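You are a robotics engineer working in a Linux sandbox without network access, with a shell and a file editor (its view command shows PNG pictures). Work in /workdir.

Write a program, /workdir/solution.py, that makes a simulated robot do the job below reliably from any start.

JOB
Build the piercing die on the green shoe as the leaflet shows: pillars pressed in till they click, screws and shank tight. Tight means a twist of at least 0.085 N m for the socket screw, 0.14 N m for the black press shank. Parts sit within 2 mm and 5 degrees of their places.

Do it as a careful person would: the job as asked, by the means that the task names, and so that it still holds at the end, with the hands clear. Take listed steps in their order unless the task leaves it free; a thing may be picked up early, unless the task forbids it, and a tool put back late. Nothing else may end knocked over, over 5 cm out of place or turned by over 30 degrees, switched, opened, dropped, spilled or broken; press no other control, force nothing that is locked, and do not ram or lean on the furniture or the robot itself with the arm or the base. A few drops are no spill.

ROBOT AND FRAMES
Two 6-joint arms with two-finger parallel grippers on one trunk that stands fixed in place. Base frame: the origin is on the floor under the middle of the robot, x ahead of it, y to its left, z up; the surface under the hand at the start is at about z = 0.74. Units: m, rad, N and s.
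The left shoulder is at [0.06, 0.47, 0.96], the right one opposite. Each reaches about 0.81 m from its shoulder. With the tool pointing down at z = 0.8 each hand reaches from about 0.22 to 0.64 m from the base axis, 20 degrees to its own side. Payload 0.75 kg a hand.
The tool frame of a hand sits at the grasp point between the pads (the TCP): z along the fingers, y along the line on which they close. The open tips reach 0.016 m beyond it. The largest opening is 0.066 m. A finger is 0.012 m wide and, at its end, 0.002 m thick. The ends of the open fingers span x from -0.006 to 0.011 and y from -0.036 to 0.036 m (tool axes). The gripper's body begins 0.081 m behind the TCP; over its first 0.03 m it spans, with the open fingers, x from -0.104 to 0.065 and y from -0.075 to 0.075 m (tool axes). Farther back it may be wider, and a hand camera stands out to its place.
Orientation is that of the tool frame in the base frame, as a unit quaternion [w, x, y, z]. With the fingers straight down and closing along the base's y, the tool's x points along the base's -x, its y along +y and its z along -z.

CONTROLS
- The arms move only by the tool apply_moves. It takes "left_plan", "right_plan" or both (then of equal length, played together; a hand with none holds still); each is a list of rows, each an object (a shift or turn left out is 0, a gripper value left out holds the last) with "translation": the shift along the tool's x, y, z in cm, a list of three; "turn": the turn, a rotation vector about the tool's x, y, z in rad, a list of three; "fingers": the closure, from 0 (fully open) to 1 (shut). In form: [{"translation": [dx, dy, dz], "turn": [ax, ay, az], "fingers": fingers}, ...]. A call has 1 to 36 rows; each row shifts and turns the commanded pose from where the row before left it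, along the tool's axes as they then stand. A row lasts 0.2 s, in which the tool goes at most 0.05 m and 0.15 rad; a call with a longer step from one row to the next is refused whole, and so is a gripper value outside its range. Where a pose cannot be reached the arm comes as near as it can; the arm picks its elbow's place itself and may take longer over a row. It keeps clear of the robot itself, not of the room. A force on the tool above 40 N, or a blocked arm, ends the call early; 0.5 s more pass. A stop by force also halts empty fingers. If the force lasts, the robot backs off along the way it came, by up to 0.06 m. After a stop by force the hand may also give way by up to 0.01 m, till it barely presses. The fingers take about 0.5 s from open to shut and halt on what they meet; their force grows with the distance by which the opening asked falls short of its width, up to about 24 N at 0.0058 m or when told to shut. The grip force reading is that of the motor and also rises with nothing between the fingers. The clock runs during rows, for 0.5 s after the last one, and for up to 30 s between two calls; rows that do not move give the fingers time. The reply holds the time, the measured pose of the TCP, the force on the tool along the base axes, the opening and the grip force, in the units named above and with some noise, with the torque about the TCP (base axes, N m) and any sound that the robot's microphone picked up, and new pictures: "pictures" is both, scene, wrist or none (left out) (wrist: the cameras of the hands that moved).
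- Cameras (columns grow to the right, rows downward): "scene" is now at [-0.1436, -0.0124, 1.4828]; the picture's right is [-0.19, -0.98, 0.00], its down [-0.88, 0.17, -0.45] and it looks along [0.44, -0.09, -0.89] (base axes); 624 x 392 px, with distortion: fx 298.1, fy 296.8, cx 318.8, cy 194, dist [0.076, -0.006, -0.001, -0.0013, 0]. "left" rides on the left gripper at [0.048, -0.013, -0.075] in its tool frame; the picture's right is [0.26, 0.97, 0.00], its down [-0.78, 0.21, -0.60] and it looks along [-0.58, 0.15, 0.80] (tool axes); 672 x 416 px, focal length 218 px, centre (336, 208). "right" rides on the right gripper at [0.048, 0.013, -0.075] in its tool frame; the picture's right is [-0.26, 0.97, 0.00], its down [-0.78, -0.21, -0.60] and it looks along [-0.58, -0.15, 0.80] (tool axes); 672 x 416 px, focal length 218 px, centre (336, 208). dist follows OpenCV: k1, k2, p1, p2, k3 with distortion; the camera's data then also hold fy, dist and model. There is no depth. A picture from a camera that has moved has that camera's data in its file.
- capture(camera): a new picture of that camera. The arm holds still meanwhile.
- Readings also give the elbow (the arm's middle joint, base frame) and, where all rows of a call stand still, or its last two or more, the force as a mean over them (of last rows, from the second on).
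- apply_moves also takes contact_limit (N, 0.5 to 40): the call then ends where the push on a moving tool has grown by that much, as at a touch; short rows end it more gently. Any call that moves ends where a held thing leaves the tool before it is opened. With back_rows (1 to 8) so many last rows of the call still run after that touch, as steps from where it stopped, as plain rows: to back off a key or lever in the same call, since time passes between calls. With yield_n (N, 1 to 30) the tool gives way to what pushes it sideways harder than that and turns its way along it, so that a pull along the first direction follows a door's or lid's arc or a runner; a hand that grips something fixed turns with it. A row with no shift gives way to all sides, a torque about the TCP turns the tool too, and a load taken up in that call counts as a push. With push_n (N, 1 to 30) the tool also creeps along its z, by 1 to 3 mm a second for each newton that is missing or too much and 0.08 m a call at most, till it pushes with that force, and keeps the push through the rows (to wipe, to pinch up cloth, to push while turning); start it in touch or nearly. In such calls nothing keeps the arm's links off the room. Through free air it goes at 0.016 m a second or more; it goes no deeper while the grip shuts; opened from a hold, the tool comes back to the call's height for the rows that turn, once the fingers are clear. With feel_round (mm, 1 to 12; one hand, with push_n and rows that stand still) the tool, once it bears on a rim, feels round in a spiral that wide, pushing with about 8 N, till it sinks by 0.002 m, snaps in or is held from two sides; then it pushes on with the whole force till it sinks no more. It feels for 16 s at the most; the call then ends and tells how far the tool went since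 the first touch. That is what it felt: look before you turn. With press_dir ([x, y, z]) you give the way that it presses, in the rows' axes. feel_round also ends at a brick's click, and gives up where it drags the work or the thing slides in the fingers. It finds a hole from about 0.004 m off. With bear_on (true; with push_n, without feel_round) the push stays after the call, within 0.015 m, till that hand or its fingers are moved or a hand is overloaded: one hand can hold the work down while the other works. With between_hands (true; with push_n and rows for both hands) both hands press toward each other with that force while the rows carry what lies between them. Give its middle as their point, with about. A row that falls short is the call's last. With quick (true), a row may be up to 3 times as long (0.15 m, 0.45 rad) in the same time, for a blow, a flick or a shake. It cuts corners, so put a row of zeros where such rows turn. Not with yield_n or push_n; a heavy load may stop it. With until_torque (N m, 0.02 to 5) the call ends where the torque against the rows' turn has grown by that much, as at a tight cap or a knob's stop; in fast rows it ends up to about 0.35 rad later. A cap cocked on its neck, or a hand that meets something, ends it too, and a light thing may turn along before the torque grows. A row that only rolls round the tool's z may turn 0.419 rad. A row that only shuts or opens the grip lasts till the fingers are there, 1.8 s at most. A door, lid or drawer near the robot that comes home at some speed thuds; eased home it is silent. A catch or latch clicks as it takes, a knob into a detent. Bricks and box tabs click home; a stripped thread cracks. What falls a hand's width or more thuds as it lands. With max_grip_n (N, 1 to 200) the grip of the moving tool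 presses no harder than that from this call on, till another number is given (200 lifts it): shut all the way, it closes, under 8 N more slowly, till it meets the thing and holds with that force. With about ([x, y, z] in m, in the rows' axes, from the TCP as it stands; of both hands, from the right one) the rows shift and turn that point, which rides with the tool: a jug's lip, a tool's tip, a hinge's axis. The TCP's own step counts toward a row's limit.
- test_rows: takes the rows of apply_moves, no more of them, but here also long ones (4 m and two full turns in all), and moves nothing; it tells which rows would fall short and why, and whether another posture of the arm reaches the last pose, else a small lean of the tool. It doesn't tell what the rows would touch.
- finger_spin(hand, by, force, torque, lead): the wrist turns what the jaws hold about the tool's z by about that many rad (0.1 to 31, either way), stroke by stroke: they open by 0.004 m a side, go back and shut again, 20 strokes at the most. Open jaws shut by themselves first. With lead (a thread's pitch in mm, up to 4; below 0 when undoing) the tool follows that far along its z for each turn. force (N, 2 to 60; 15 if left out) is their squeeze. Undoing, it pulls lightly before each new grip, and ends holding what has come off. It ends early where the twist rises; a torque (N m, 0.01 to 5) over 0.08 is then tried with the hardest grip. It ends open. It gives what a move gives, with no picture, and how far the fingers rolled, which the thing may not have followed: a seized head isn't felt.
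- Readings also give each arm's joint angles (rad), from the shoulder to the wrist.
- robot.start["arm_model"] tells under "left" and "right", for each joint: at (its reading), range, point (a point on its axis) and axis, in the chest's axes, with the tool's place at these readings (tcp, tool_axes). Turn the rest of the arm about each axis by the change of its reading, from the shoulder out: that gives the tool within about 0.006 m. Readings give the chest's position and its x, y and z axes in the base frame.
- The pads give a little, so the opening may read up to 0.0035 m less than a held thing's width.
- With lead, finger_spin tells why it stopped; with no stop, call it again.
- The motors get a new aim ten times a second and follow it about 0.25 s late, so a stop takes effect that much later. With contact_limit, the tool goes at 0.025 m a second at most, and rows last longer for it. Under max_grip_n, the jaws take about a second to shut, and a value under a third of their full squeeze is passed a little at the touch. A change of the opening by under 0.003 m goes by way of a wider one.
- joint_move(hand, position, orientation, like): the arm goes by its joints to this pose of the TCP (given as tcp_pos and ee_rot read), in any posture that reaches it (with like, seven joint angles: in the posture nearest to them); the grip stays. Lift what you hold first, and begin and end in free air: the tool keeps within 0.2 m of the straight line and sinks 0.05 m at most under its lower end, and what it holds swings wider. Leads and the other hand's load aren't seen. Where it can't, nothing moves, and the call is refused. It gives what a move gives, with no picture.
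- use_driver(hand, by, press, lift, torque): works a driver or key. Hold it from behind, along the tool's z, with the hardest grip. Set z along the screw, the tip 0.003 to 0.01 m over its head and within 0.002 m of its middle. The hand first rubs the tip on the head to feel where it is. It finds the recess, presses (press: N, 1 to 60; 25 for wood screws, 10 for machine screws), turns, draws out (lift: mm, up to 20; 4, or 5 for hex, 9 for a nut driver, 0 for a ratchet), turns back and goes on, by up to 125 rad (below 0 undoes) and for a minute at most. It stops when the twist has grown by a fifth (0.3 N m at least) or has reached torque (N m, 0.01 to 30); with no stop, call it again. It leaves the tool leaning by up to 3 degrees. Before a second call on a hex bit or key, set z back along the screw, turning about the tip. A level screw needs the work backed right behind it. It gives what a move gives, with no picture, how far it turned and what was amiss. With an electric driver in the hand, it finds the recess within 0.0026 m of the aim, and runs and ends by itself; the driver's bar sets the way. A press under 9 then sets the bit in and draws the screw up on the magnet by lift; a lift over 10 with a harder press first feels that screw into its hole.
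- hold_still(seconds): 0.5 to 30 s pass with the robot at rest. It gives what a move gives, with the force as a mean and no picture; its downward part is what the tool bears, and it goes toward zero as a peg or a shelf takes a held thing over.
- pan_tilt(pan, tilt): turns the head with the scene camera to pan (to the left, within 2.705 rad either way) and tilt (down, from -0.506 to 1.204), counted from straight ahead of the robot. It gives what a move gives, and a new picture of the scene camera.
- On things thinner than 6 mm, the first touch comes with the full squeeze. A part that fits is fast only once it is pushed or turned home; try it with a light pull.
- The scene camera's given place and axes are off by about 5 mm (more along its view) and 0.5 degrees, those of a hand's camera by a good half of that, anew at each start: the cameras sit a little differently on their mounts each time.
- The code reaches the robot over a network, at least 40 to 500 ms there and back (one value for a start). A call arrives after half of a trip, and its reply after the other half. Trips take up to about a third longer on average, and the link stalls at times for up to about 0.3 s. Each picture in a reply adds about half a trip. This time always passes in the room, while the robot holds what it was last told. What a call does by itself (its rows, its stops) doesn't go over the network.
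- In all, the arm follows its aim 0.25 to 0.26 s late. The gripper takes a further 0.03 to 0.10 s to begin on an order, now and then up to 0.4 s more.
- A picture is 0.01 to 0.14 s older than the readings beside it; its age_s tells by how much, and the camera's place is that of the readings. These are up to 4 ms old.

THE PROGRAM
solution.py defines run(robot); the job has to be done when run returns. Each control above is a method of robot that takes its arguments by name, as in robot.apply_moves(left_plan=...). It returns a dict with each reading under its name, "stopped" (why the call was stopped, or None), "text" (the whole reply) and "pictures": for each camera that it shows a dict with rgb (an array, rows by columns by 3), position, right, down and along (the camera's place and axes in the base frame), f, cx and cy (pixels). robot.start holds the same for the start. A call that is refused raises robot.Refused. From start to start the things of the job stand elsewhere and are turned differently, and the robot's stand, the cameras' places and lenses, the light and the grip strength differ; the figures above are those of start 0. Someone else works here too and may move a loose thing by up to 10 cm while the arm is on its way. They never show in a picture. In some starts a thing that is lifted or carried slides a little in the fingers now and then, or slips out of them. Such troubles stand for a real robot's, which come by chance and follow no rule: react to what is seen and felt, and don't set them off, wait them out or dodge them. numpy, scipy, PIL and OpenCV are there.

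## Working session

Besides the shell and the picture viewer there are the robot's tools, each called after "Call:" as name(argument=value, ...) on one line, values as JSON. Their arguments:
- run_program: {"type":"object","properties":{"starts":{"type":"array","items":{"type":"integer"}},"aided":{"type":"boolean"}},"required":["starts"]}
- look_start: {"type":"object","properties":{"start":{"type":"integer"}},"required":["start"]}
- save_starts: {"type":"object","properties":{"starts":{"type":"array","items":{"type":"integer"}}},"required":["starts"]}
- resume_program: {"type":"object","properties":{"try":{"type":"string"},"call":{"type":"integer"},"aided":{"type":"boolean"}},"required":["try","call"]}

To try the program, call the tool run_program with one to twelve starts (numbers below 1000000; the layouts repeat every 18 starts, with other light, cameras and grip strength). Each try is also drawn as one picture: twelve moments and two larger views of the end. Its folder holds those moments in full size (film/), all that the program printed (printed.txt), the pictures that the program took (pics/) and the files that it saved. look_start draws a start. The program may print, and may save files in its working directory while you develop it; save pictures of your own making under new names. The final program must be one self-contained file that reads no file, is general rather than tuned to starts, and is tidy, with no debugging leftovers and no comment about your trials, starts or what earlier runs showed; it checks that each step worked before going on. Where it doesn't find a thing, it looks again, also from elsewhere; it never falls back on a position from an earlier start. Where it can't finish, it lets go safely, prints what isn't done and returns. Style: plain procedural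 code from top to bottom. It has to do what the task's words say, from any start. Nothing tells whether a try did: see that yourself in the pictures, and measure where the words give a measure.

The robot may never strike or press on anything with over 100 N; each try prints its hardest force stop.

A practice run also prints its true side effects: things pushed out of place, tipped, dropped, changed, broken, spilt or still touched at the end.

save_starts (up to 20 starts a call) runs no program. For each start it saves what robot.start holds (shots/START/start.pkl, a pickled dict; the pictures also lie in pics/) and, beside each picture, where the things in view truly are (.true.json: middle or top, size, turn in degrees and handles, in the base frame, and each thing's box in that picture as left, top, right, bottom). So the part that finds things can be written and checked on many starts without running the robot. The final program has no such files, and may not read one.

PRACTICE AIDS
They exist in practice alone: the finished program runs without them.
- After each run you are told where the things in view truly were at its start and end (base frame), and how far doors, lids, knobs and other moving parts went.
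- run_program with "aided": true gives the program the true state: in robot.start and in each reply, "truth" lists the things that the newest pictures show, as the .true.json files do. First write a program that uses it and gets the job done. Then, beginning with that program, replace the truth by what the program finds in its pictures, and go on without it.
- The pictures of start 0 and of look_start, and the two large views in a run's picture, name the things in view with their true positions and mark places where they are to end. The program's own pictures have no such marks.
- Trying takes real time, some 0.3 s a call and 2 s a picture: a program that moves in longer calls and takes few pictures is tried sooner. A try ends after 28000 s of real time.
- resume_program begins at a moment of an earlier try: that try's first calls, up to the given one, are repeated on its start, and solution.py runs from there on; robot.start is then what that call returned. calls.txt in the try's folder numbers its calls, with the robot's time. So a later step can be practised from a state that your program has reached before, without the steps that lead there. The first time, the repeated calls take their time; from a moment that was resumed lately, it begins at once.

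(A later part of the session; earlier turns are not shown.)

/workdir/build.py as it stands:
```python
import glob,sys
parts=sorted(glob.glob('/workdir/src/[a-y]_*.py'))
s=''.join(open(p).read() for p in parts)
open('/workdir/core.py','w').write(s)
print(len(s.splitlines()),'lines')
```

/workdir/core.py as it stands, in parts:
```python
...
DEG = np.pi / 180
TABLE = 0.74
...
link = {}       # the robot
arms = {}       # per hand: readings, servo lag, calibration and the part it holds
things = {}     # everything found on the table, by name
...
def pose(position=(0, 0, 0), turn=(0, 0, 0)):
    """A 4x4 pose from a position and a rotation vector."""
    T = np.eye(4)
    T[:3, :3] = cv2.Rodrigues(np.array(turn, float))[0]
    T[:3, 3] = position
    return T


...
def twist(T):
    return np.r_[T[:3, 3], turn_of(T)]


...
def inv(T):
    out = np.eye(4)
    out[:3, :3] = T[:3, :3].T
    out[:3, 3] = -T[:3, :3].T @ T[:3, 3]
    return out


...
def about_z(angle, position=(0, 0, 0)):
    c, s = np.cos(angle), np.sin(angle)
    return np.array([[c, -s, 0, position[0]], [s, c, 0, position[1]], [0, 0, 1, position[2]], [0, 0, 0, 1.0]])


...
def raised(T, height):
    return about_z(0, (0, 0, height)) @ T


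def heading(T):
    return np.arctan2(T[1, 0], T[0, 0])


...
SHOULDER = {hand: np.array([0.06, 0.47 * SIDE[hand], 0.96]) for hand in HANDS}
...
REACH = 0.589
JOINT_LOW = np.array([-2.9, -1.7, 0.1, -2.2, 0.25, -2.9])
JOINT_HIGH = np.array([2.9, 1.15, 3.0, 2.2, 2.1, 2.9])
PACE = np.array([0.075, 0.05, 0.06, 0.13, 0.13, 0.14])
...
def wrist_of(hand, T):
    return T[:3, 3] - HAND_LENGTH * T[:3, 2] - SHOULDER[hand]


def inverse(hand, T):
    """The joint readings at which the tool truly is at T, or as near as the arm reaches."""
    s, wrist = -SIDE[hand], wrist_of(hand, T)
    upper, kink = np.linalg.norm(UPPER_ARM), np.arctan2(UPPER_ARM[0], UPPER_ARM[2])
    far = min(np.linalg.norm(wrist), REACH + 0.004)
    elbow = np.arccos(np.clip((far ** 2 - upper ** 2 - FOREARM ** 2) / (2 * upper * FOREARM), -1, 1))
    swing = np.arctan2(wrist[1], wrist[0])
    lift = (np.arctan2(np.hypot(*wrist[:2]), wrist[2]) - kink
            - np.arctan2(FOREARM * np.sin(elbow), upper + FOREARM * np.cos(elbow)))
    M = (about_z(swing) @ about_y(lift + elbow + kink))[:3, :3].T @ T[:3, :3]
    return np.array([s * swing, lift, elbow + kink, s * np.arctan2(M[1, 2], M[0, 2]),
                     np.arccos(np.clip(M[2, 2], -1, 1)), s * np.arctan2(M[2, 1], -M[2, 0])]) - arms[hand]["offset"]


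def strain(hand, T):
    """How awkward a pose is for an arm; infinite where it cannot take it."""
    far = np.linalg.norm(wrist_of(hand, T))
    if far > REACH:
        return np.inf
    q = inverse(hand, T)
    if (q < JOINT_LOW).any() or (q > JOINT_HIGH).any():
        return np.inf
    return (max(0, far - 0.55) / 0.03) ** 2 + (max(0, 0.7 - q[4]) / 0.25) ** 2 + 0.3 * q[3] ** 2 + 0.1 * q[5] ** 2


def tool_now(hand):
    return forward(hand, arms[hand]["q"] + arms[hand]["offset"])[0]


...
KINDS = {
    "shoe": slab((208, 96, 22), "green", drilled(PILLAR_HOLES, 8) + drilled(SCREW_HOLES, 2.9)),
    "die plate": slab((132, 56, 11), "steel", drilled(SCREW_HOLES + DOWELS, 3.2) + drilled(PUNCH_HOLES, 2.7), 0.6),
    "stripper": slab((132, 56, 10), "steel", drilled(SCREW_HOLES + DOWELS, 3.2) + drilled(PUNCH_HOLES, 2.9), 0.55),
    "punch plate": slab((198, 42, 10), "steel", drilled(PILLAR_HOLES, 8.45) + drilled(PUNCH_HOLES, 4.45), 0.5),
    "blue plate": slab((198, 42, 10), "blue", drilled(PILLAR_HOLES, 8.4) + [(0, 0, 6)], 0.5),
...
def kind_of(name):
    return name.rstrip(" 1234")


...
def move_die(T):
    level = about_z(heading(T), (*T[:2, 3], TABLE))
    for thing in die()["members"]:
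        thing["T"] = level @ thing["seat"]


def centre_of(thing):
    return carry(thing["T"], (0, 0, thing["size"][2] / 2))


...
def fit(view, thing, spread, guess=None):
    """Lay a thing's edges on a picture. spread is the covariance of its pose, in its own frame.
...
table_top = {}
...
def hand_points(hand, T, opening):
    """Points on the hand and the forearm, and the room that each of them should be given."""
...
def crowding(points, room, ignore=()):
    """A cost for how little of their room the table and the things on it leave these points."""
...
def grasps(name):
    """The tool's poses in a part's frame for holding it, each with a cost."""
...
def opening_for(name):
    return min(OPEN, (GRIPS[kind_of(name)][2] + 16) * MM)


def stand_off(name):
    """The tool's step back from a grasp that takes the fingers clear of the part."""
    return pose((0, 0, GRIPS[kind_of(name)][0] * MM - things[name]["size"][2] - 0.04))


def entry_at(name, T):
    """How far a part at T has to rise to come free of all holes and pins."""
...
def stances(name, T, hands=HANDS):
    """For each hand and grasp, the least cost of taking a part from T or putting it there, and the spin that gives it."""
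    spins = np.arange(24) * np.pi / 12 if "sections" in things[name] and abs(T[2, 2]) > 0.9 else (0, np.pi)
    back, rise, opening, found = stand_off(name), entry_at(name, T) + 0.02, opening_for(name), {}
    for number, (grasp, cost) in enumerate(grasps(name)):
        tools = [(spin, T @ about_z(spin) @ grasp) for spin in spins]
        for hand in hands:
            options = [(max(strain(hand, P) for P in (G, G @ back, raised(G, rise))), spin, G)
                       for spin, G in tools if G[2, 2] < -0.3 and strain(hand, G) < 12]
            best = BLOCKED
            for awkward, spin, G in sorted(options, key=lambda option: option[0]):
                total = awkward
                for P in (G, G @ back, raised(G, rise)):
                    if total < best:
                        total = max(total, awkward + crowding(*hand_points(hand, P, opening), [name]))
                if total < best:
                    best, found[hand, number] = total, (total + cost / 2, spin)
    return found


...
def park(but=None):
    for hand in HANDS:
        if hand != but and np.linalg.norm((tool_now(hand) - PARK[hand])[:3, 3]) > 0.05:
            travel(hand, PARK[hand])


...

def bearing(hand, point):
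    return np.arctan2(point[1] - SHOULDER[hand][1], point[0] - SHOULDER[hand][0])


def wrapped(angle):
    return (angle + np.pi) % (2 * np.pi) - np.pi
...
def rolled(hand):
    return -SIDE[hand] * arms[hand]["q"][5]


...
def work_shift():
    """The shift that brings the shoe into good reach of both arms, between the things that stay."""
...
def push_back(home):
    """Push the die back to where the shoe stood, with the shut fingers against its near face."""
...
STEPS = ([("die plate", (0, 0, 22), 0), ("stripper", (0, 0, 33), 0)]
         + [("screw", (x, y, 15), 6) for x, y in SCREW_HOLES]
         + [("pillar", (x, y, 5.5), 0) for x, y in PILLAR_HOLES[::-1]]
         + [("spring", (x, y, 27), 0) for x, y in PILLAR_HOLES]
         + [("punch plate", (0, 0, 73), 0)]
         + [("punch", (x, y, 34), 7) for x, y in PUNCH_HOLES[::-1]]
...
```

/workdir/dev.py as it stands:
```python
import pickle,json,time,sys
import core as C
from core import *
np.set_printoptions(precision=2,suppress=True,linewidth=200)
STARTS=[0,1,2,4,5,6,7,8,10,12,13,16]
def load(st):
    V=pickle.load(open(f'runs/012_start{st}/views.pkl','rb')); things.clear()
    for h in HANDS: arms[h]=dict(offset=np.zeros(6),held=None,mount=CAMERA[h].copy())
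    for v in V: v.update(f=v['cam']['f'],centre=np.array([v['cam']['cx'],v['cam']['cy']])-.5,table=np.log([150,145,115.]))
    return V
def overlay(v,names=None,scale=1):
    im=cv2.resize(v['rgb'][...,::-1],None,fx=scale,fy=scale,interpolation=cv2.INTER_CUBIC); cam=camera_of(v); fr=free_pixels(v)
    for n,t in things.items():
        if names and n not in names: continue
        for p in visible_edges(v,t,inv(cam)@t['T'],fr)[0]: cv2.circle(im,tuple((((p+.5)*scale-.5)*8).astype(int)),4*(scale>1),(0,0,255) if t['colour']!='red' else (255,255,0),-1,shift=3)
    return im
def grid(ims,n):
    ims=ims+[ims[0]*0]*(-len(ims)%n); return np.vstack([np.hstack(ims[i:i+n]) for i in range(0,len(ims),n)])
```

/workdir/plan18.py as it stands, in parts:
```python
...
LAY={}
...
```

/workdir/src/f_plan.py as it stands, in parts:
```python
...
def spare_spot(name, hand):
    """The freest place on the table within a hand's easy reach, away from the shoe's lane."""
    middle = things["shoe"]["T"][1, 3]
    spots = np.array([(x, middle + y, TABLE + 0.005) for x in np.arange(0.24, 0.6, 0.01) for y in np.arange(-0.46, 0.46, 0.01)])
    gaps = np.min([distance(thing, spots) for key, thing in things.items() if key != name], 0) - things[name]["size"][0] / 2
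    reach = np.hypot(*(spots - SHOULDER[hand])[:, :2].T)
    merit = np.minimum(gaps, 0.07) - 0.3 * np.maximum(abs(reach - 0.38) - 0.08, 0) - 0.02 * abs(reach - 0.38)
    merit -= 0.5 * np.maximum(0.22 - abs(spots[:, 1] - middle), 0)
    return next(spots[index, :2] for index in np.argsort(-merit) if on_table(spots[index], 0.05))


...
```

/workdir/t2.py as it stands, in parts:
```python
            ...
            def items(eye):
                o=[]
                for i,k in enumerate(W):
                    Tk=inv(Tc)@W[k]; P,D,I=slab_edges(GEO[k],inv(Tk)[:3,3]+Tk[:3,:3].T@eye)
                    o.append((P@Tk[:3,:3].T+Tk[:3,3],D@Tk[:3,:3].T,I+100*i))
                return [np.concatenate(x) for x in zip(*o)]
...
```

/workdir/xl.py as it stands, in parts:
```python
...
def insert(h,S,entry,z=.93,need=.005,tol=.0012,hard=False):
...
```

```bash
cd /workdir; python - <<'E'
import re
s=open('src/f_plan.py').read()
s=s.replace("""    spots = np.array([(x, y, TABLE + 0.005) for x in np.arange(0.24, 0.6, 0.01) for y in np.arange(-0.6, 0.6, 0.01)])
""","""    middle = things["shoe"]["T"][1, 3]
    spots = np.array([(x, middle + y, TABLE + 0.005) for x in np.arange(0.24, 0.6, 0.01) for y in np.arange(-0.46, 0.46, 0.01)])
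""")
s=s.replace("""abs(spots[:, 1] - things["shoe"]["T"][1, 3])""","abs(spots[:, 1] - middle)")
open('src/f_plan.py','w').write(s)
E
python build.py; (timeout 560 python t24.py 1 2 4 5 6 7 > v/p1.txt 2>&1 &) ; timeout 560 python t24.py 8 10 12 13 16 > v/p2.txt 2>&1; sleep 20; cat v/p1.txt v/p2.txt
```

```text
1703 lines
== 8 [0.55 0.1 ] shift [-0.2  -0.03] [30, 50] ['spring 1']
spring 1 l c0.1 lean 5 -> [0.44 0.5 ] | die plate l c0.5 lean 0 | stripper l c0.4 lean 0 | screw 2 l c2.1 lean 35 | screw 1 l c2.8 lean 35 | pillar 2 l c0.2 lean 15 | pillar 1 l c0.5 lean 15 | spring 1 l c0.1 lean -5 | spring 2 l c0.7 lean 25 | punch plate r c1.7 lean 20 | punch 4 l c0.1 lean 10 | punch 3 l c0.1 lean 10 | punch 2 l c0.1 lean 10 | punch 1 l c0.2 lean 10 | blue plate r c1.5 lean 20 | shank r c0.3 lean 20 | push [30, 30] 78s
== 10 [ 0.55 -0.  ] shift [-0.2   0.03] [30, 30] ['spring 1', 'spring 2', 'screw 1', 'screw 2']
spring 1 r c0.0 lean 0 -> [ 0.44 -0.46] | spring 2 r c0.0 lean -5 -> [ 0.35 -0.42] | screw 1 l c0.4 lean 10 -> [0.44 0.45] | screw 2 l c0.1 lean 5 -> [0.5  0.39] | die plate l c0.5 lean 0 | stripper l c0.4 lean 0 | screw 1 l c0.0 lean 0 | screw 2 l c0.1 lean 5 | pillar 1 l c0.3 lean 15 | pillar 2 l c0.1 lean 10 | spring 1 r c1.3 lean 30 | spring 2 r c0.1 lean -5 | punch plate r c0.7 lean 10 | punch 1 l c0.1 lean 15 | punch 2 l c0.1 lean 15 | punch 3 l c0.2 lean 15 | punch 4 l c0.6 lean 20 | blue plate r c0.7 lean 10 | shank r c0.5 lean 10 | push [30, 30] 97s
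== 12 [0.45 0.  ] shift [-0.11  0.02] [30, 30] ['spring 2']
spring 2 l c0.0 lean 0 -> [0.44 0.45] | die plate l c0.6 lean -5 | stripper l c0.3 lean 0 | screw 2 r c0.6 lean 20 | screw 1 r c0.0 lean 0 | pillar 1 l c0.3 lean 15 | pillar 2 l c0.0 lean 0 | spring 2 l c0.1 lean -5 | spring 1 l c0.7 lean 20 | punch plate r c1.2 lean -10 | punch 1 l c0.1 lean 10 | punch 2 l c0.0 lean 5 | punch 3 l c0.0 lean 5 | punch 4 l c0.1 lean 5 | blue plate r c0.9 lean 5 | shank r c20.5 lean -105 -> [ 0.44 -0.41] lying | shank r c4.7 lean 45 | push [40, 30] 95s
== 13 [ 0.45 -0.  ] shift [-0.1   0.03] [30, 30] ['spring 2']
spring 2 l c0.0 lean -5 -> [0.4  0.45] | die plate l c0.6 lean -5 | stripper l c0.3 lean 0 | screw 2 r c0.4 lean 20 | screw 1 r c0.9 lean 25 | pillar 1 l c0.3 lean 15 | pillar 2 l c0.0 lean 0 | spring 2 l c0.1 lean -5 | spring 1 l c0.4 lean 20 | punch plate r c1.2 lean -10 | punch 2 l c0.1 lean 10 | punch 1 l c0.0 lean 5 | punch 3 l c0.0 lean 0 | punch 4 l c0.0 lean 0 | blue plate r c0.9 lean 5 | shank l c0.9 lean 30 | push [40, 30] 83s
== 16 [ 0.55 -0.  ] shift [-0.2   0.02] [30, 30] ['spring 1', 'screw 1']
spring 1 l c0.4 lean 10 -> [0.44 0.45] | screw 1 r c0.2 lean 5 -> [ 0.44 -0.46] | die plate l c0.6 lean 0 | stripper l c0.4 lean 0 | screw 2 r c0.7 lean 20 | screw 1 r c0.0 lean 0 | pillar 2 l c0.4 lean 15 | pillar 1 l c0.1 lean 10 | spring 1 l c0.1 lean -5 | TROUBLE no hand can get at spring 2 40s
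```

```bash
cd /workdir; sleep 5; cat v/p1.txt; python - <<'E'
from dev import *
a,t,tt=pickle.load(open('v/found16.pkl','rb'))
for n,x in t.items(): print(n,np.round(centre_of(x),3).tolist(),round(heading(x['T'])/DEG), end=' | ')
from plan18 import LAY
print()
for st in range(18):
    print(st,[ (x['name'].split()[-1][:3],x['centre'][:2]) for x in LAY[st] if x['name'].split()[-1] in('spring','screw','shank','shoe')])
E
```

```text
base [-0.01, 0.0, 0.792] 0 | shoe [0.548, -0.002, 0.751] -90 | dowel 1 [0.527, 0.055, 0.773] -90 | dowel 2 [0.569, -0.059, 0.773] -90 | leaflet [0.8, -0.108, 0.873] -95 | blue plate [0.516, -0.281, 0.765] -99 | punch plate [0.427, -0.267, 0.765] -99 | die plate [0.383, 0.25, 0.766] -113 | stripper [0.475, 0.211, 0.765] -113 | short rest [0.429, 0.231, 0.75] -113 | long rest [0.471, -0.274, 0.75] -99 | rack [0.599, 0.31, 0.76] -103 | pillar 1 [0.621, 0.407, 0.818] -103 | pillar 2 [0.609, 0.354, 0.818] -103 | punch 1 [0.599, 0.31, 0.777] -103 | punch 2 [0.591, 0.275, 0.777] -103 | punch 3 [0.583, 0.24, 0.777] -103 | punch 4 [0.575, 0.205, 0.777] -103 | block [0.648, -0.266, 0.754] -101 | post [0.627, -0.371, 0.771] -101 | key [0.627, -0.371, 0.818] -101 | handle [0.627, -0.371, 0.848] -98 | spring 1 [0.428, 0.011, 0.763] 0 | spring 2 [0.652, -0.02, 0.763] 0 | shank [0.322, -0.193, 0.764] 0 | screw 1 [0.379, -0.012, 0.757] 0 | screw 2 [0.343, -0.135, 0.757] 0 | 
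0 [('spr', [0.262, 0.067]), ('spr', [0.317, -0.069]), ('scr', [0.489, -0.151]), ('scr', [0.517, 0.127]), ('sha', [0.553, -0.076]), ('sho', [0.449, 0.0])]
1 [('spr', [0.612, 0.039]), ('spr', [0.318, 0.11]), ('scr', [0.328, -0.07]), ('scr', [0.47, 0.152]), ('sha', [0.298, -0.16])]
2 [('spr', [0.34, 0.131]), ('spr', [0.378, 0.023]), ('scr', [0.28, -0.13]), ('scr', [0.421, 0.075]), ('sha', [0.609, -0.308])]
3 [('spr', [0.34, 0.143]), ('spr', [0.253, 0.06]), ('scr', [0.525, -0.016]), ('scr', [0.53, 0.17]), ('sha', [0.463, -0.24])]
4 [('spr', [0.378, -0.079]), ('spr', [0.39, -0.245]), ('scr', [0.319, -0.254]), ('scr', [0.505, -0.324]), ('sha', [0.514, -0.432])]
5 [('spr', [0.317, -0.245]), ('spr', [0.402, -0.109]), ('scr', [0.684, -0.156]), ('sha', [0.701, -0.324]), ('sho', [0.549, -0.05])]
6 [('spr', [0.445, 0.101]), ('spr', [0.331, 0.052]), ('scr', [0.479, -0.202]), ('sha', [0.221, -0.28])]
7 [('spr', [0.215, 0.253]), ('spr', [0.282, 0.091]), ('scr', [0.515, -0.337]), ('scr', [0.455, -0.078]), ('sha', [0.483, -0.025]), ('sho', [0.399, 0.05])]
8 [('spr', [0.645, 0.208]), ('spr', [0.389, 0.022]), ('scr', [0.34, -0.163]), ('scr', [0.633, 0.067]), ('sha', [0.56, -0.128])]
9 [('spr', [0.351, -0.049]), ('spr', [0.609, -0.055]), ('scr', [0.41, -0.025]), ('scr', [0.352, -0.16]), ('sha', [0.521, -0.188])]
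10 [('spr', [0.396, -0.044]), ('spr', [0.411, -0.096]), ('sha', [0.348, -0.316]), ('sho', [0.549, 0.0])]
11 [('spr', [0.544, -0.05]), ('spr', [0.59, -0.105]), ('scr', [0.45, -0.422]), ('scr', [0.537, -0.123]), ('sha', [0.223, -0.294])]
12 [('spr', [0.438, 0.308]), ('spr', [0.322, 0.008]), ('scr', [0.482, -0.238]), ('scr', [0.463, -0.162]), ('sha', [0.595, -0.158]), ('sho', [0.449, 0.0])]
13 [('spr', [0.331, 0.059]), ('spr', [0.567, 0.109]), ('scr', [0.585, -0.14]), ('scr', [0.663, -0.224]), ('sha', [0.554, 0.033]), ('sho', [0.449, 0.0])]
14 [('spr', [0.362, -0.116]), ('spr', [0.408, -0.001]), ('scr', [0.295, 0.008]), ('scr', [0.406, -0.161]), ('sha', [0.304, -0.233]), ('sho', [0.499, -0.05])]
15 [('spr', [0.283, -0.171]), ('spr', [0.578, -0.087]), ('scr', [0.24, -0.01]), ('scr', [0.6, -0.165]), ('sha', [0.556, -0.43])]
16 [('spr', [0.652, -0.018]), ('spr', [0.429, 0.013]), ('scr', [0.344, -0.133]), ('scr', [0.381, -0.011]), ('sha', [0.323, -0.191])]
17 [('spr', [0.233, -0.309]), ('spr', [0.542, 0.034]), ('scr', [0.61, -0.087]), ('scr', [0.252, -0.185]), ('sha', [0.562, -0.257]), ('sho', [0.449, -0.05])]
```

```bash
cd /workdir; cat v/p1.txt; cat > t25.py <<'E'
from dev import *
st=16
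a,t,tt=pickle.load(open(f'v/found{st}.pkl','rb')); arms.update(a); things.clear(); things.update(t); table_top.update(tt)
move_die(pose(work_shift())@things['shoe']['T'])
n='spring 2'; T=things[n]['T']; print(T)
for num,(g,c) in enumerate(grasps(n)):
    lean=np.arctan2(g[0,2],-g[2,2])/DEG
    if not 40<abs(lean)<75: continue
    for hand in ['right']:
        best=min(((np.linalg.norm(wrist_of(hand,T@about_z(s)@g)),s) for s in np.arange(24)*np.pi/12))
        G=T@about_z(best[1])@g
        print(num,round(lean),hand,'%.3f'%best[0],inverse(hand,G),[('%.1f'%strain(hand,P),'%.1f'%crowding(*hand_points(hand,P,.042),[n])) for P in (G,G@stand_off(n),raised(G,.02))])
print(stances(n,T))
E
python t25.py
```

```text
[[ 1.   -0.   -0.    0.65]
 [-0.    1.   -0.   -0.02]
 [ 0.    0.    1.    0.74]
 [ 0.    0.    0.    1.  ]]
14 -70 right 0.562 [ 0.68  1.2   0.96 -2.5   0.28 -0.54] [('inf', '132.0'), ('inf', '126.6'), ('inf', '119.9')]
15 -65 right 0.566 [ 0.68  1.19  0.93 -2.12  0.17 -0.92] [('inf', '132.0'), ('inf', '108.3'), ('inf', '105.4')]
16 -60 right 0.571 [ 0.68  1.18  0.88 -1.26  0.14 -1.78] [('inf', '113.3'), ('inf', '0.5'), ('inf', '0.0')]
17 -55 right 0.578 [ 0.68  1.19  0.8  -0.57  0.23 -2.48] [('inf', '1.9'), ('inf', '0.0'), ('inf', '0.0')]
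18 -50 right 0.588 [ 0.67  1.22  0.69 -0.29  0.37 -2.75] [('inf', '0.0'), ('inf', '0.0'), ('inf', '0.0')]
19 -45 right 0.599 [ 0.67  1.24  0.61 -0.18  0.52 -2.86] [('inf', '0.0'), ('2.3', '0.0'), ('inf', '0.0')]
36 40 right 0.613 [ 0.67  1.21  0.61 -0.13  0.62  0.23] [('inf', '0.0'), ('1.2', '0.0'), ('inf', '0.0')]
37 45 right 0.601 [ 0.67  1.23  0.61 -0.18  0.52  0.28] [('inf', '0.0'), ('1.5', '0.0'), ('inf', '0.0')]
38 50 right 0.589 [ 0.67  1.23  0.66 -0.28  0.39  0.38] [('inf', '0.0'), ('3.3', '0.0'), ('inf', '0.0')]
39 55 right 0.580 [ 0.68  1.2   0.78 -0.54  0.24  0.63] [('inf', '0.0'), ('inf', '0.0'), ('inf', '0.0')]
40 60 right 0.572 [ 0.68  1.18  0.87 -1.19  0.14  1.29] [('inf', '0.2'), ('inf', '0.0'), ('inf', '0.0')]
41 65 right 0.566 [ 0.68  1.19  0.92 -2.08  0.17  2.18] [('inf', '4.0'), ('inf', '0.0'), ('inf', '0.0')]
42 70 right 0.563 [ 0.68  1.2   0.96 -2.49  0.27  2.58] [('inf', '111.9'), ('inf', '0.2'), ('inf', '0.0')]
{}
```

```bash
cd /workdir; ps aux | grep t24 | head -3; cat v/p1.txt; python - <<'E'
import pickle
s=pickle.load(open('shots/0/start.pkl','rb'))
m=s['arm_model']['right']
for j in (m['joints'] if 'joints' in m else m): print(j if not isinstance(j,str) else (j,m[j]))
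E
```

```text
agent     5357  0.0  0.0   7696  3232 ?        S    23:25   0:00 timeout 560 python t24.py 1 2 4 5 6 7
agent     5420  0.0  0.0   4320  2632 ?        S    23:33   0:00 grep t24
('at', [0.9533, 0.51697, 0.0, 1.08158, -0.00052, 1.55771, 0.95138])
('range', [[-3.05433, 3.05433], [-1.81514, 1.22173], [0.0, 0.0], [0.03491, 3.10669], [-3.05433, 3.05433], [-1.8326, 2.19911], [-3.05433, 3.05433]])
('point', [[0.06, -0.47, -0.048], [0.06, -0.47, 0.0], [0.06, -0.47, 0.0], [0.1758, -0.3069, 0.2314], [0.2916, -0.1439, 0.2258], [0.3494, -0.0624, 0.223], [0.3486, -0.0637, 0.1183]])
('axis', [[0.0, 0.0, 1.0], [-0.8154, 0.5789, 0.0], [0.0, 0.0, 0.0], [-0.8154, 0.5789, 0.0], [0.5787, 0.815, -0.0278], [-0.8154, 0.5789, -0.0005], [-0.0081, -0.0122, -0.9999]])
('slides', [False, False, False, False, False, False, False])
('tcp', [0.3479, -0.0648, 0.0233])
('tool_axes', [[-1.0, -0.0012, 0.0073], [-0.0013, 0.9999, -0.0122], [-0.0073, -0.0122, -0.9999]])
```

```bash
cd /workdir; python - <<'E'
s=open('src/f_plan.py').read()
old=s[s.index('    spins = np.arange(24) * np.pi / 12 if'):s.index('            options = [(max(strain')]
new='''    back, rise, opening, found = stand_off(name), entry_at(name, T) + 0.02, opening_for(name), {}
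    for hand in hands:
        spins = np.array([0, np.pi])
        if "sections" in things[name] and abs(T[2, 2]) > 0.9:
            spins = np.sign(T[2, 2]) * (bearing(hand, T[:3, 3]) - heading(T)) + np.arange(24) * np.pi / 12
        for number, (grasp, cost) in enumerate(grasps(name)):
            tools = [(spin, T @ about_z(spin) @ grasp) for spin in spins]
'''
s=s.replace(old,new); open('src/f_plan.py','w').write(s)
s=open('src/b_arm.py').read()
s=s.replace("JOINT_LOW = np.array([-2.9, -1.7, 0.1, -2.2, 0.25, -2.9])","JOINT_LOW = np.array([-2.9, -1.7, 0.1, -2.2, 0.18, -2.9])")
s=s.replace("JOINT_HIGH = np.array([2.9, 1.15,","JOINT_HIGH = np.array([2.9, 1.215,")
s=s.replace("""    return (max(0, far - 0.55) / 0.03) ** 2 + (max(0, 0.7 - q[4]) / 0.25) ** 2 + 0.3 * q[3] ** 2 + 0.1 * q[5] ** 2
""","""    beyond = np.maximum([(far - 0.55) / 0.03, (q[1] - 1.1) / 0.08, (0.7 - q[4]) / 0.25], 0)
    return beyond @ beyond + 0.3 * (q[3] / min(q[4], 1)) ** 2 + 0.1 * q[5] ** 2
""")
s=s.replace('''def inverse(hand, T):''','''def bearing(hand, point):
    return np.arctan2(point[1] - SHOULDER[hand][1], point[0] - SHOULDER[hand][0])


def inverse(hand, T):''')
open('src/b_arm.py','w').write(s)
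s=open('src/g_hands.py').read()
s=s.replace('''def bearing(hand, point):
    return np.arctan2(point[1] - SHOULDER[hand][1], point[0] - SHOULDER[hand][0])


''','')
open('src/g_hands.py','w').write(s)
E
python build.py; python t25.py | tail -1; cat v/p1.txt
cat > harness.py <<'E'
"""development harness: logs, states for resuming, comparison with the truth"""
import sys,pickle,time,os,json,traceback,functools
import core as C
from core import *
np.set_printoptions(precision=1,suppress=True,linewidth=220)
S=dict(n=0,t=0,depth=0,truth=None,last=None)
TRUE={'shoe':'shoe','die plate':'die plate','stripper':'stripper','punch plate':'punch plate','blue plate':'pressure plate','screw':'screw','pillar':'pillar','spring':'spring','punch':'piercing punch','shank':'shank'}
def P(*a): print('%4d %4.0f'%(S['n'],S['t']),' '*S['depth'],*a)
class Wrap:
    def __init__(s,r): s.r=r; s.start=r.start; s.Refused=r.Refused; s.log=open('calls.pkl','wb')
    def __getattr__(s,k):
        f=getattr(s.r,k)
        def g(**kw):
            try: r=f(**kw)
            except s.Refused as e: P('REFUSED',k,e); raise
            S['n']+=1; S['t']=r['time_s']; S['last']=r
            if r.get('pictures') and 'truth' in r: S['truth']=r['truth']
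            pickle.dump((S['n'],k,kw,{a:b for a,b in r.items() if a not in('pictures','text')}),s.log); s.log.flush()
            extra=[l for l in r['text'].split('\n') if not l.startswith(('left','right','time_s','chest','head pan','stops so far','stopped in','truth')) and l.strip() and 'picture' not in l[:12]]
            if extra or r.get('stopped'): P('#',k,str(r.get('stopped'))[:110],str(extra)[:160])
            return r
        return g
def six(d): return np.r_[d[:3]*1e3,d[3:]/DEG]
def short(a):
    if isinstance(a,np.ndarray) and a.shape==(4,4): return str(np.round(a[:3,3]*1e3,1))
    if isinstance(a,dict) and 'grasp' in a:
        if a['cost']==np.inf: return 'NONE'
        return '%s %s c%.1f lean %.0f%s'%(a['name'],a['hand'],a['cost'],np.arctan2(a['grasp'][0,2],-a['grasp'][2,2])/DEG,'' if a.get('on_die') else ' spare')
    if isinstance(a,(dict,list)): return ''
    if isinstance(a,(float,np.floating)): return '%.1f'%(a*1e3)
    return str(a)[:40]
def true_of(name):
    k=TRUE.get(kind_of(name)); c=centre_of(things[name])
    L=[x for x in (S['truth'] or []) if k and k in x['name']]
    if not L: return ''
    x=min(L,key=lambda x:np.linalg.norm(np.array(x['centre'])-c))
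    return 'true-belief %s z%s tilt %s yaw %s'%((np.array(x['centre'])-c)*1e3,x.get('foot_top_z'),x.get('tilt_deg',x.get('tilt')),x.get('turn_deg',x.get('yaw')))
def trace(name,post=None,pre=True):
    f=getattr(C,name)
    @functools.wraps(f)
    def g(*a,**k):
        if pre: P(name,*[short(x) for x in a]); S['depth']+=1
        try: r=f(*a,**k)
        finally: S['depth']-=bool(pre)
        if post:
            o=post(r,*a,**k)
            if o: P(' =',name,o)
        return r
    setattr(C,name,g)
def name_of(thing): return next((n for n,t in things.items() if t is thing),'die')
def foot(hand):
    n=arms[hand]['held']; T=things[n]['T'] if n else tool_now(hand)@pose((0,0,.016))
    L=inv(things['shoe']['T'])@T; r=S['last']
    return '%s tilt %.1f F%s tz%.2f o%.1f'%(L[:3,3]*1e3,np.arccos(abs(T[2,2]))/DEG,np.round(r[hand+'_ft_force']),r[hand+'_wrist_torque'][2],r[hand+'_opening']*1e3)
def save(tag,**more):
    pickle.dump((arms,things,table_top,S['n'],more),open(f'state_{S["n"]}.pkl','wb')); P('== STATE',tag)
def install():
    of=C.refit
    def refit(view,thing,spread):
        T0=thing['T']; r=fit(view,thing,spread); n=name_of(thing)
        ok=of(view,thing,spread) if False else r['score']>0.48
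        if ok: thing['T']=r['T']
        d=twist(inv(T0)@r['T']); d[:3]=(r['T']-T0)[:3,3]
        P('fit',n,'s%.2f n%d'%(r['score'],r['count']),six(d),true_of(n if n!='die' else 'shoe'))
        return ok
    C.refit=refit
    ov=C.view_in
    def view_in(reply,hand):
        v=ov(reply,hand); pickle.dump((dict(v,rgb=cv2.imencode('.png',v['rgb'])[1]),arms,things),open(f'views/{S["n"]}.pkl','wb')); return v
    C.view_in=view_in; os.makedirs('views',exist_ok=True)
    for n in 'pick_up set_down draw_out look_for survey slide_die push_back draw_near bring let_go'.split(): trace(n)
    trace('feed',lambda r,*a:'%.1f'%(r*1e3)); trace('press_home',lambda r,*a:str(r)); trace('screw_down',lambda r,*a:str(r)); trace('tighten',lambda r,*a:str(r))
    trace('settle',lambda r,*a:'%.1f'%(r*1e3) if r>.0015 else '',False)
    trace('off_seat',lambda r,*a:'%.1f'%(r*1e3) if r<1 else '',False)
    for n in ('stir','dip','trim','centre_on'): trace(n,lambda r,hand,*a,**k:' '.join(short(x) for x in a if isinstance(x,float))+' '+foot(hand),False)
    trace('roll',lambda r,hand,*a,**k:'%.2f '%rolled(hand)+foot(hand),False)
    trace('move',lambda r,hand,*a,**k:foot(hand) if k.get('touching') and arms[hand]['held'] else '',False)
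    trace('holds',lambda r,hand,n:'' if r else 'NO %.1f'%(arms[hand]['opening']*1e3),False)
    od=C.do_step
    def do_step(*step):
        k=[i for i,s in enumerate(STEPS) if s[:2]==step[:2]][0]; save(f'step {k} {step[0]}',step=k,home=S['home']); od(*step)
    C.do_step=do_step
    on=C.draw_near
    def draw_near():
        S['home']=things['shoe']['T']; save('mapped',step=-1,home=S['home'])
        for n in things: P(n,np.round(centre_of(things[n])*1e3),'' if things[n]['T'][2,2]>.9 else 'NOT UPRIGHT') if kind_of(n) in('screw','spring','shank','shoe','rack','block','leaflet') else 0
        on()
    C.draw_near=draw_near
    ol=C.let_go
    def let_go(): save('end',step=len(STEPS),home=S.get('home')); ol()
    C.let_go=let_go
def go(robot,resume=None,until=None,ending=True):
    sys.stdout=open('out.txt','w',buffering=1); install(); w=Wrap(robot)
    try:
        if resume:
            a,t,tt,n,more=pickle.load(open('/workdir/runs/%s/state_%d.pkl'%resume,'rb')); S['n']=n; S['home']=more['home']
            for k in t: t[k].update(KINDS[kind_of(k)])
            link['robot']=w; arms.update(a); things.update(t); table_top.update(tt)
            try:
                if more['step']<0: C.draw_near()
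                for step in STEPS[max(more['step'],0):until]: C.do_step(*step)
            except Trouble as e: P('TROUBLE',e)
            if until is not None and until<len(STEPS): save('until',step=until,home=S['home'])
            elif ending: C.let_go(); C.push_back(S['home']); C.park()
        else: C.run(w)
    except BaseException: traceback.print_exc(file=sys.stdout)
    P('END cpu %.0f'%time.process_time())
E
cat > solution.py <<'E'
import sys; sys.path.insert(0,'/workdir')
import harness
def run(robot): harness.go(robot)
E
python -c "
import pickle;d=pickle.load(open('runs/028_start0/view_154.pkl','rb'))" 2>&1 | tail -1; ls runs | tail -4; python - <<'E'
import json,glob
f=sorted(glob.glob('/workdir/shots/0/pics/*.true.json'))[0]; print(json.load(open(f))[:1] if isinstance(json.load(open(f)),list) else list(json.load(open(f)).items())[:1])
E
```

```text
1706 lines
{('right', 40): (np.float64(12.70071737730976), np.float64(6.6712869509883985))}
== 1 [0.5 0. ] shift [-0.15  0.02] [30, 30] ['spring 2', 'screw 1']
spring 2 l c0.0 lean 0 -> [0.43 0.45] | screw 1 r c0.0 lean 0 -> [ 0.44 -0.46] | die plate l c0.5 lean 0 | stripper l c0.3 lean 0 | screw 2 l c0.0 lean 0 | screw 1 r c0.0 lean 0 | pillar 1 l c0.3 lean 15 | pillar 2 l c0.0 lean 0 | spring 2 l c0.1 lean -5 | spring 1 l c2.2 lean 35 | punch plate r c1.1 lean 10 | punch 1 l c0.1 lean 10 | punch 2 l c0.1 lean 10 | punch 3 l c0.1 lean 15 | punch 4 l c0.6 lean 20 | blue plate r c0.8 lean 10 | shank r c0.3 lean 10 | push [30, 30] 94s
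== 2 [0.5  0.05] shift [-0.16 -0.01] [30, 30] ['spring 1', 'spring 2', 'screw 1']
spring 1 l c0.0 lean 0 -> [0.44 0.47] | spring 2 l c0.2 lean 0 -> [0.36 0.4 ] | screw 1 l c0.1 lean -5 -> [0.36 0.5 ] | die plate l c0.5 lean 0 | stripper l c0.3 lean 0 | screw 1 l c0.0 lean -5 | screw 2 r c0.0 lean 0 | pillar 2 l c0.3 lean 15 | pillar 1 l c0.0 lean 0 | spring 1 l c0.1 lean -5 | spring 2 l c0.9 lean 20 | punch plate r c1.0 lean 10 | punch 4 l c0.1 lean 10 | punch 1 l c0.0 lean 5 | punch 3 l c0.0 lean 0 | punch 2 l c0.0 lean 0 | blue plate r c0.9 lean 10 | TROUBLE no hand can get at shank 99s
== 4 [ 0.5 -0.1] shift [-0.16  0.03] [30, 30] ['spring 2']
spring 2 r c0.0 lean -5 -> [ 0.35 -0.56] | die plate l c1.7 lean 15 | stripper l c1.1 lean 15 | screw 1 r c0.0 lean 5 | screw 2 r c0.0 lean 0 | pillar 2 l c1.5 lean 35 | pillar 1 l c0.1 lean 10 | spring 1 r c0.3 lean 10 | spring 2 r c0.1 lean -5 | punch plate r c0.5 lean -5 | punch 2 l c1.3 lean 30 | punch 1 l c0.5 lean 25 | punch 3 l c1.3 lean 25 | punch 4 l c3.5 lean 30 | blue plate r c0.4 lean 0 | shank r c0.1 lean 10 | push [30, 30] 78s
== 5 [ 0.55 -0.06] shift [-0.21  0.03] [30, 30] ['spring 2']
spring 2 r c0.0 lean 0 -> [ 0.44 -0.48] | die plate l c1.0 lean 5 | stripper l c0.7 lean 5 | screw 2 r c0.1 lean 10 | screw 1 r c3.6 lean 35 | pillar 1 l c0.8 lean 25 | pillar 2 l c0.1 lean 10 | spring 2 r c0.8 lean 20 | spring 1 r c0.1 lean -5 | punch plate r c0.3 lean 0 | punch 1 l c0.4 lean 20 | punch 2 l c0.3 lean 20 | punch 3 l c0.9 lean 25 | punch 4 l c2.5 lean 35 | blue plate r c0.3 lean 0 | TROUBLE no hand can get at shank 73s
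== 6 [ 0.44 -0.05] shift [-0.1   0.03] [30, 30] ['spring 1', 'spring 2']
spring 1 l c0.1 lean -5 -> [0.37 0.37] | spring 2 l c0.1 lean -10 -> [0.28 0.33] | die plate l c1.0 lean 0 | stripper l c0.6 lean 5 | screw 1 l c0.0 lean 0 | screw 2 r c0.0 lean 0 | pillar 2 l c0.8 lean 25 | pillar 1 l c0.0 lean 0 | spring 1 l c0.1 lean -5 | spring 2 l c1.4 lean -30 | punch plate r c0.7 lean 0 | punch 4 l c0.3 lean 20 | punch 3 l c0.1 lean 15 | punch 2 l c0.0 lean 5 | punch 1 l c0.0 lean 0 | blue plate r c0.4 lean 0 | shank r c0.5 lean -15 | push [45, 30] 78s
== 7 [0.4  0.05] shift [-0.06 -0.03] [30, 30] ['spring 1']
spring 1 l c0.0 lean 0 -> [0.42 0.5 ] | die plate l c0.8 lean -5 | stripper l c0.3 lean 0 | screw 2 r c0.5 lean 20 | screw 1 r c0.3 lean -15 | pillar 1 l c0.3 lean 15 | pillar 2 l c0.0 lean 0 | spring 1 l c0.1 lean -5 | spring 2 l c1.0 lean 20 | punch plate r c1.6 lean 5 | punch 1 l c0.1 lean 10 | punch 2 l c0.0 lean 5 | punch 4 l c0.0 lean 0 | punch 3 l c0.0 lean 0 | blue plate r c0.8 lean 10 | shank r c0.3 lean 20 | push [30, 30] 78s
FileNotFoundError: [Errno 2] No such file or directory: 'runs/028_start0/view_154.pkl'
026_start7
027_start7
028_start7
029_start7
[('time_s', 0.0)]
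```

Call:
run_program(starts=[7,13], aided=true)

```text
start 7: the program ran to its end; ended at 1667 s after 565 calls; force stops 0; side effects: pd shoe was pushed out of place; picture: runs/030_start7/film.png
truly, at the start (base frame, m): bright die plate middle [0.286, 0.296, 0.765], turned -94.0 degrees; black stripper plate middle [0.385, 0.289, 0.765], turned -94.0 degrees; red die spring middle [0.215, 0.253, 0.763], turned 137.0 degrees; red die spring middle [0.282, 0.091, 0.763], turned -173.0 degrees; piercing punch middle [0.5, 0.286, 0.777], turned -97.0 degrees; piercing punch middle [0.496, 0.25, 0.777], turned -97.0 degrees; piercing punch middle [0.492, 0.214, 0.777], turned -97.0 degrees; piercing punch middle [0.488, 0.178, 0.777], turned -97.0 degrees; grey punch plate middle [0.246, -0.229, 0.765], turned -75.0 degrees; blue pressure plate middle [0.333, -0.205, 0.765], turned -75.0 degrees; guide pillar middle [0.512, 0.385, 0.819], turned -97.0 degrees; socket screw middle [0.515, -0.337, 0.757], turned -26.0 degrees; guide pillar middle [0.506, 0.33, 0.819], turned -97.0 degrees; socket screw middle [0.455, -0.078, 0.757], turned -104.0 degrees; black press shank middle [0.483, -0.025, 0.765], turned 31.0 degrees; green die shoe middle [0.399, 0.05, 0.762], turned -90.0 degrees
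truly, at the end (base frame, m): bright die plate middle [0.344, 0.021, 0.767], turned -91.0 degrees; black stripper plate middle [0.344, 0.021, 0.778], turned -91.0 degrees; red die spring middle [0.215, 0.253, 0.763], turned 137.0 degrees; red die spring middle [0.417, 0.498, 0.763], turned -109.0 degrees; piercing punch middle [0.5, 0.286, 0.777], turned -97.0 degrees; piercing punch middle [0.496, 0.25, 0.777], turned -97.0 degrees; piercing punch middle [0.492, 0.214, 0.777], turned -97.0 degrees; piercing punch middle [0.488, 0.178, 0.777], turned -97.0 degrees; grey punch plate middle [0.246, -0.229, 0.765], turned -75.0 degrees; blue pressure plate middle [0.333, -0.205, 0.765], turned -75.0 degrees; guide pillar middle [0.512, 0.385, 0.819], turned -97.0 degrees; socket screw middle [0.515, -0.337, 0.757], turned -26.0 degrees; guide pillar middle [0.506, 0.33, 0.819], turned -97.0 degrees; socket screw middle [0.371, 0.108, 0.766], turned 99.0 degrees; black press shank middle [0.483, -0.025, 0.765], turned 31.0 degrees; orange hex key middle [0.439, -0.343, 0.809], turned -93.0 degrees

start 13: the program ran to its end; ended at 1493 s after 519 calls; force stops 0; side effects: none; picture: runs/030_start13/film.png
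truly, at the start (base frame, m): bright die plate middle [0.282, 0.258, 0.765], turned -74.0 degrees; black stripper plate middle [0.378, 0.286, 0.765], turned -74.0 degrees; red die spring middle [0.331, 0.059, 0.763], turned 58.0 degrees; red die spring middle [0.567, 0.109, 0.763], turned -107.0 degrees; piercing punch middle [0.507, 0.276, 0.777], turned -89.0 degrees; piercing punch middle [0.507, 0.24, 0.777], turned -89.0 degrees; piercing punch middle [0.508, 0.204, 0.777], turned -89.0 degrees; piercing punch middle [0.508, 0.168, 0.777], turned -89.0 degrees; grey punch plate middle [0.294, -0.219, 0.765], turned -98.0 degrees; blue pressure plate middle [0.383, -0.231, 0.765], turned -98.0 degrees; guide pillar middle [0.505, 0.376, 0.819], turned -89.0 degrees; socket screw middle [0.585, -0.14, 0.757], turned 116.0 degrees; guide pillar middle [0.506, 0.321, 0.819], turned -89.0 degrees; socket screw middle [0.663, -0.224, 0.757], turned 156.0 degrees; black press shank middle [0.554, 0.033, 0.765], turned 66.0 degrees; green die shoe middle [0.449, 0.0, 0.762], turned -90.0 degrees
truly, at the end (base frame, m): bright die plate middle [0.442, 0.023, 0.767], turned -89.0 degrees; black stripper plate middle [0.442, 0.023, 0.778], turned -89.0 degrees; red die spring middle [0.401, 0.449, 0.763], turned 111.0 degrees; red die spring middle [0.567, 0.109, 0.763], turned -107.0 degrees; piercing punch middle [0.507, 0.276, 0.777], turned -89.0 degrees; piercing punch middle [0.507, 0.24, 0.777], turned -89.0 degrees; piercing punch middle [0.508, 0.204, 0.777], turned -89.0 degrees; piercing punch middle [0.508, 0.168, 0.777], turned -89.0 degrees; grey punch plate middle [0.294, -0.219, 0.765], turned -98.0 degrees; blue pressure plate middle [0.383,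 -0.231, 0.765], turned -98.0 degrees; guide pillar middle [0.505, 0.376, 0.819], turned -89.0 degrees; socket screw middle [0.462, 0.081, 0.772], turned 96.0 degrees; guide pillar middle [0.506, 0.321, 0.819], turned -89.0 degrees; socket screw middle [0.663, -0.224, 0.757], turned 156.0 degrees; black press shank middle [0.554, 0.033, 0.765], turned 66.0 degrees; orange hex key middle [0.514, -0.34, 0.809], turned -90.0 degrees
```

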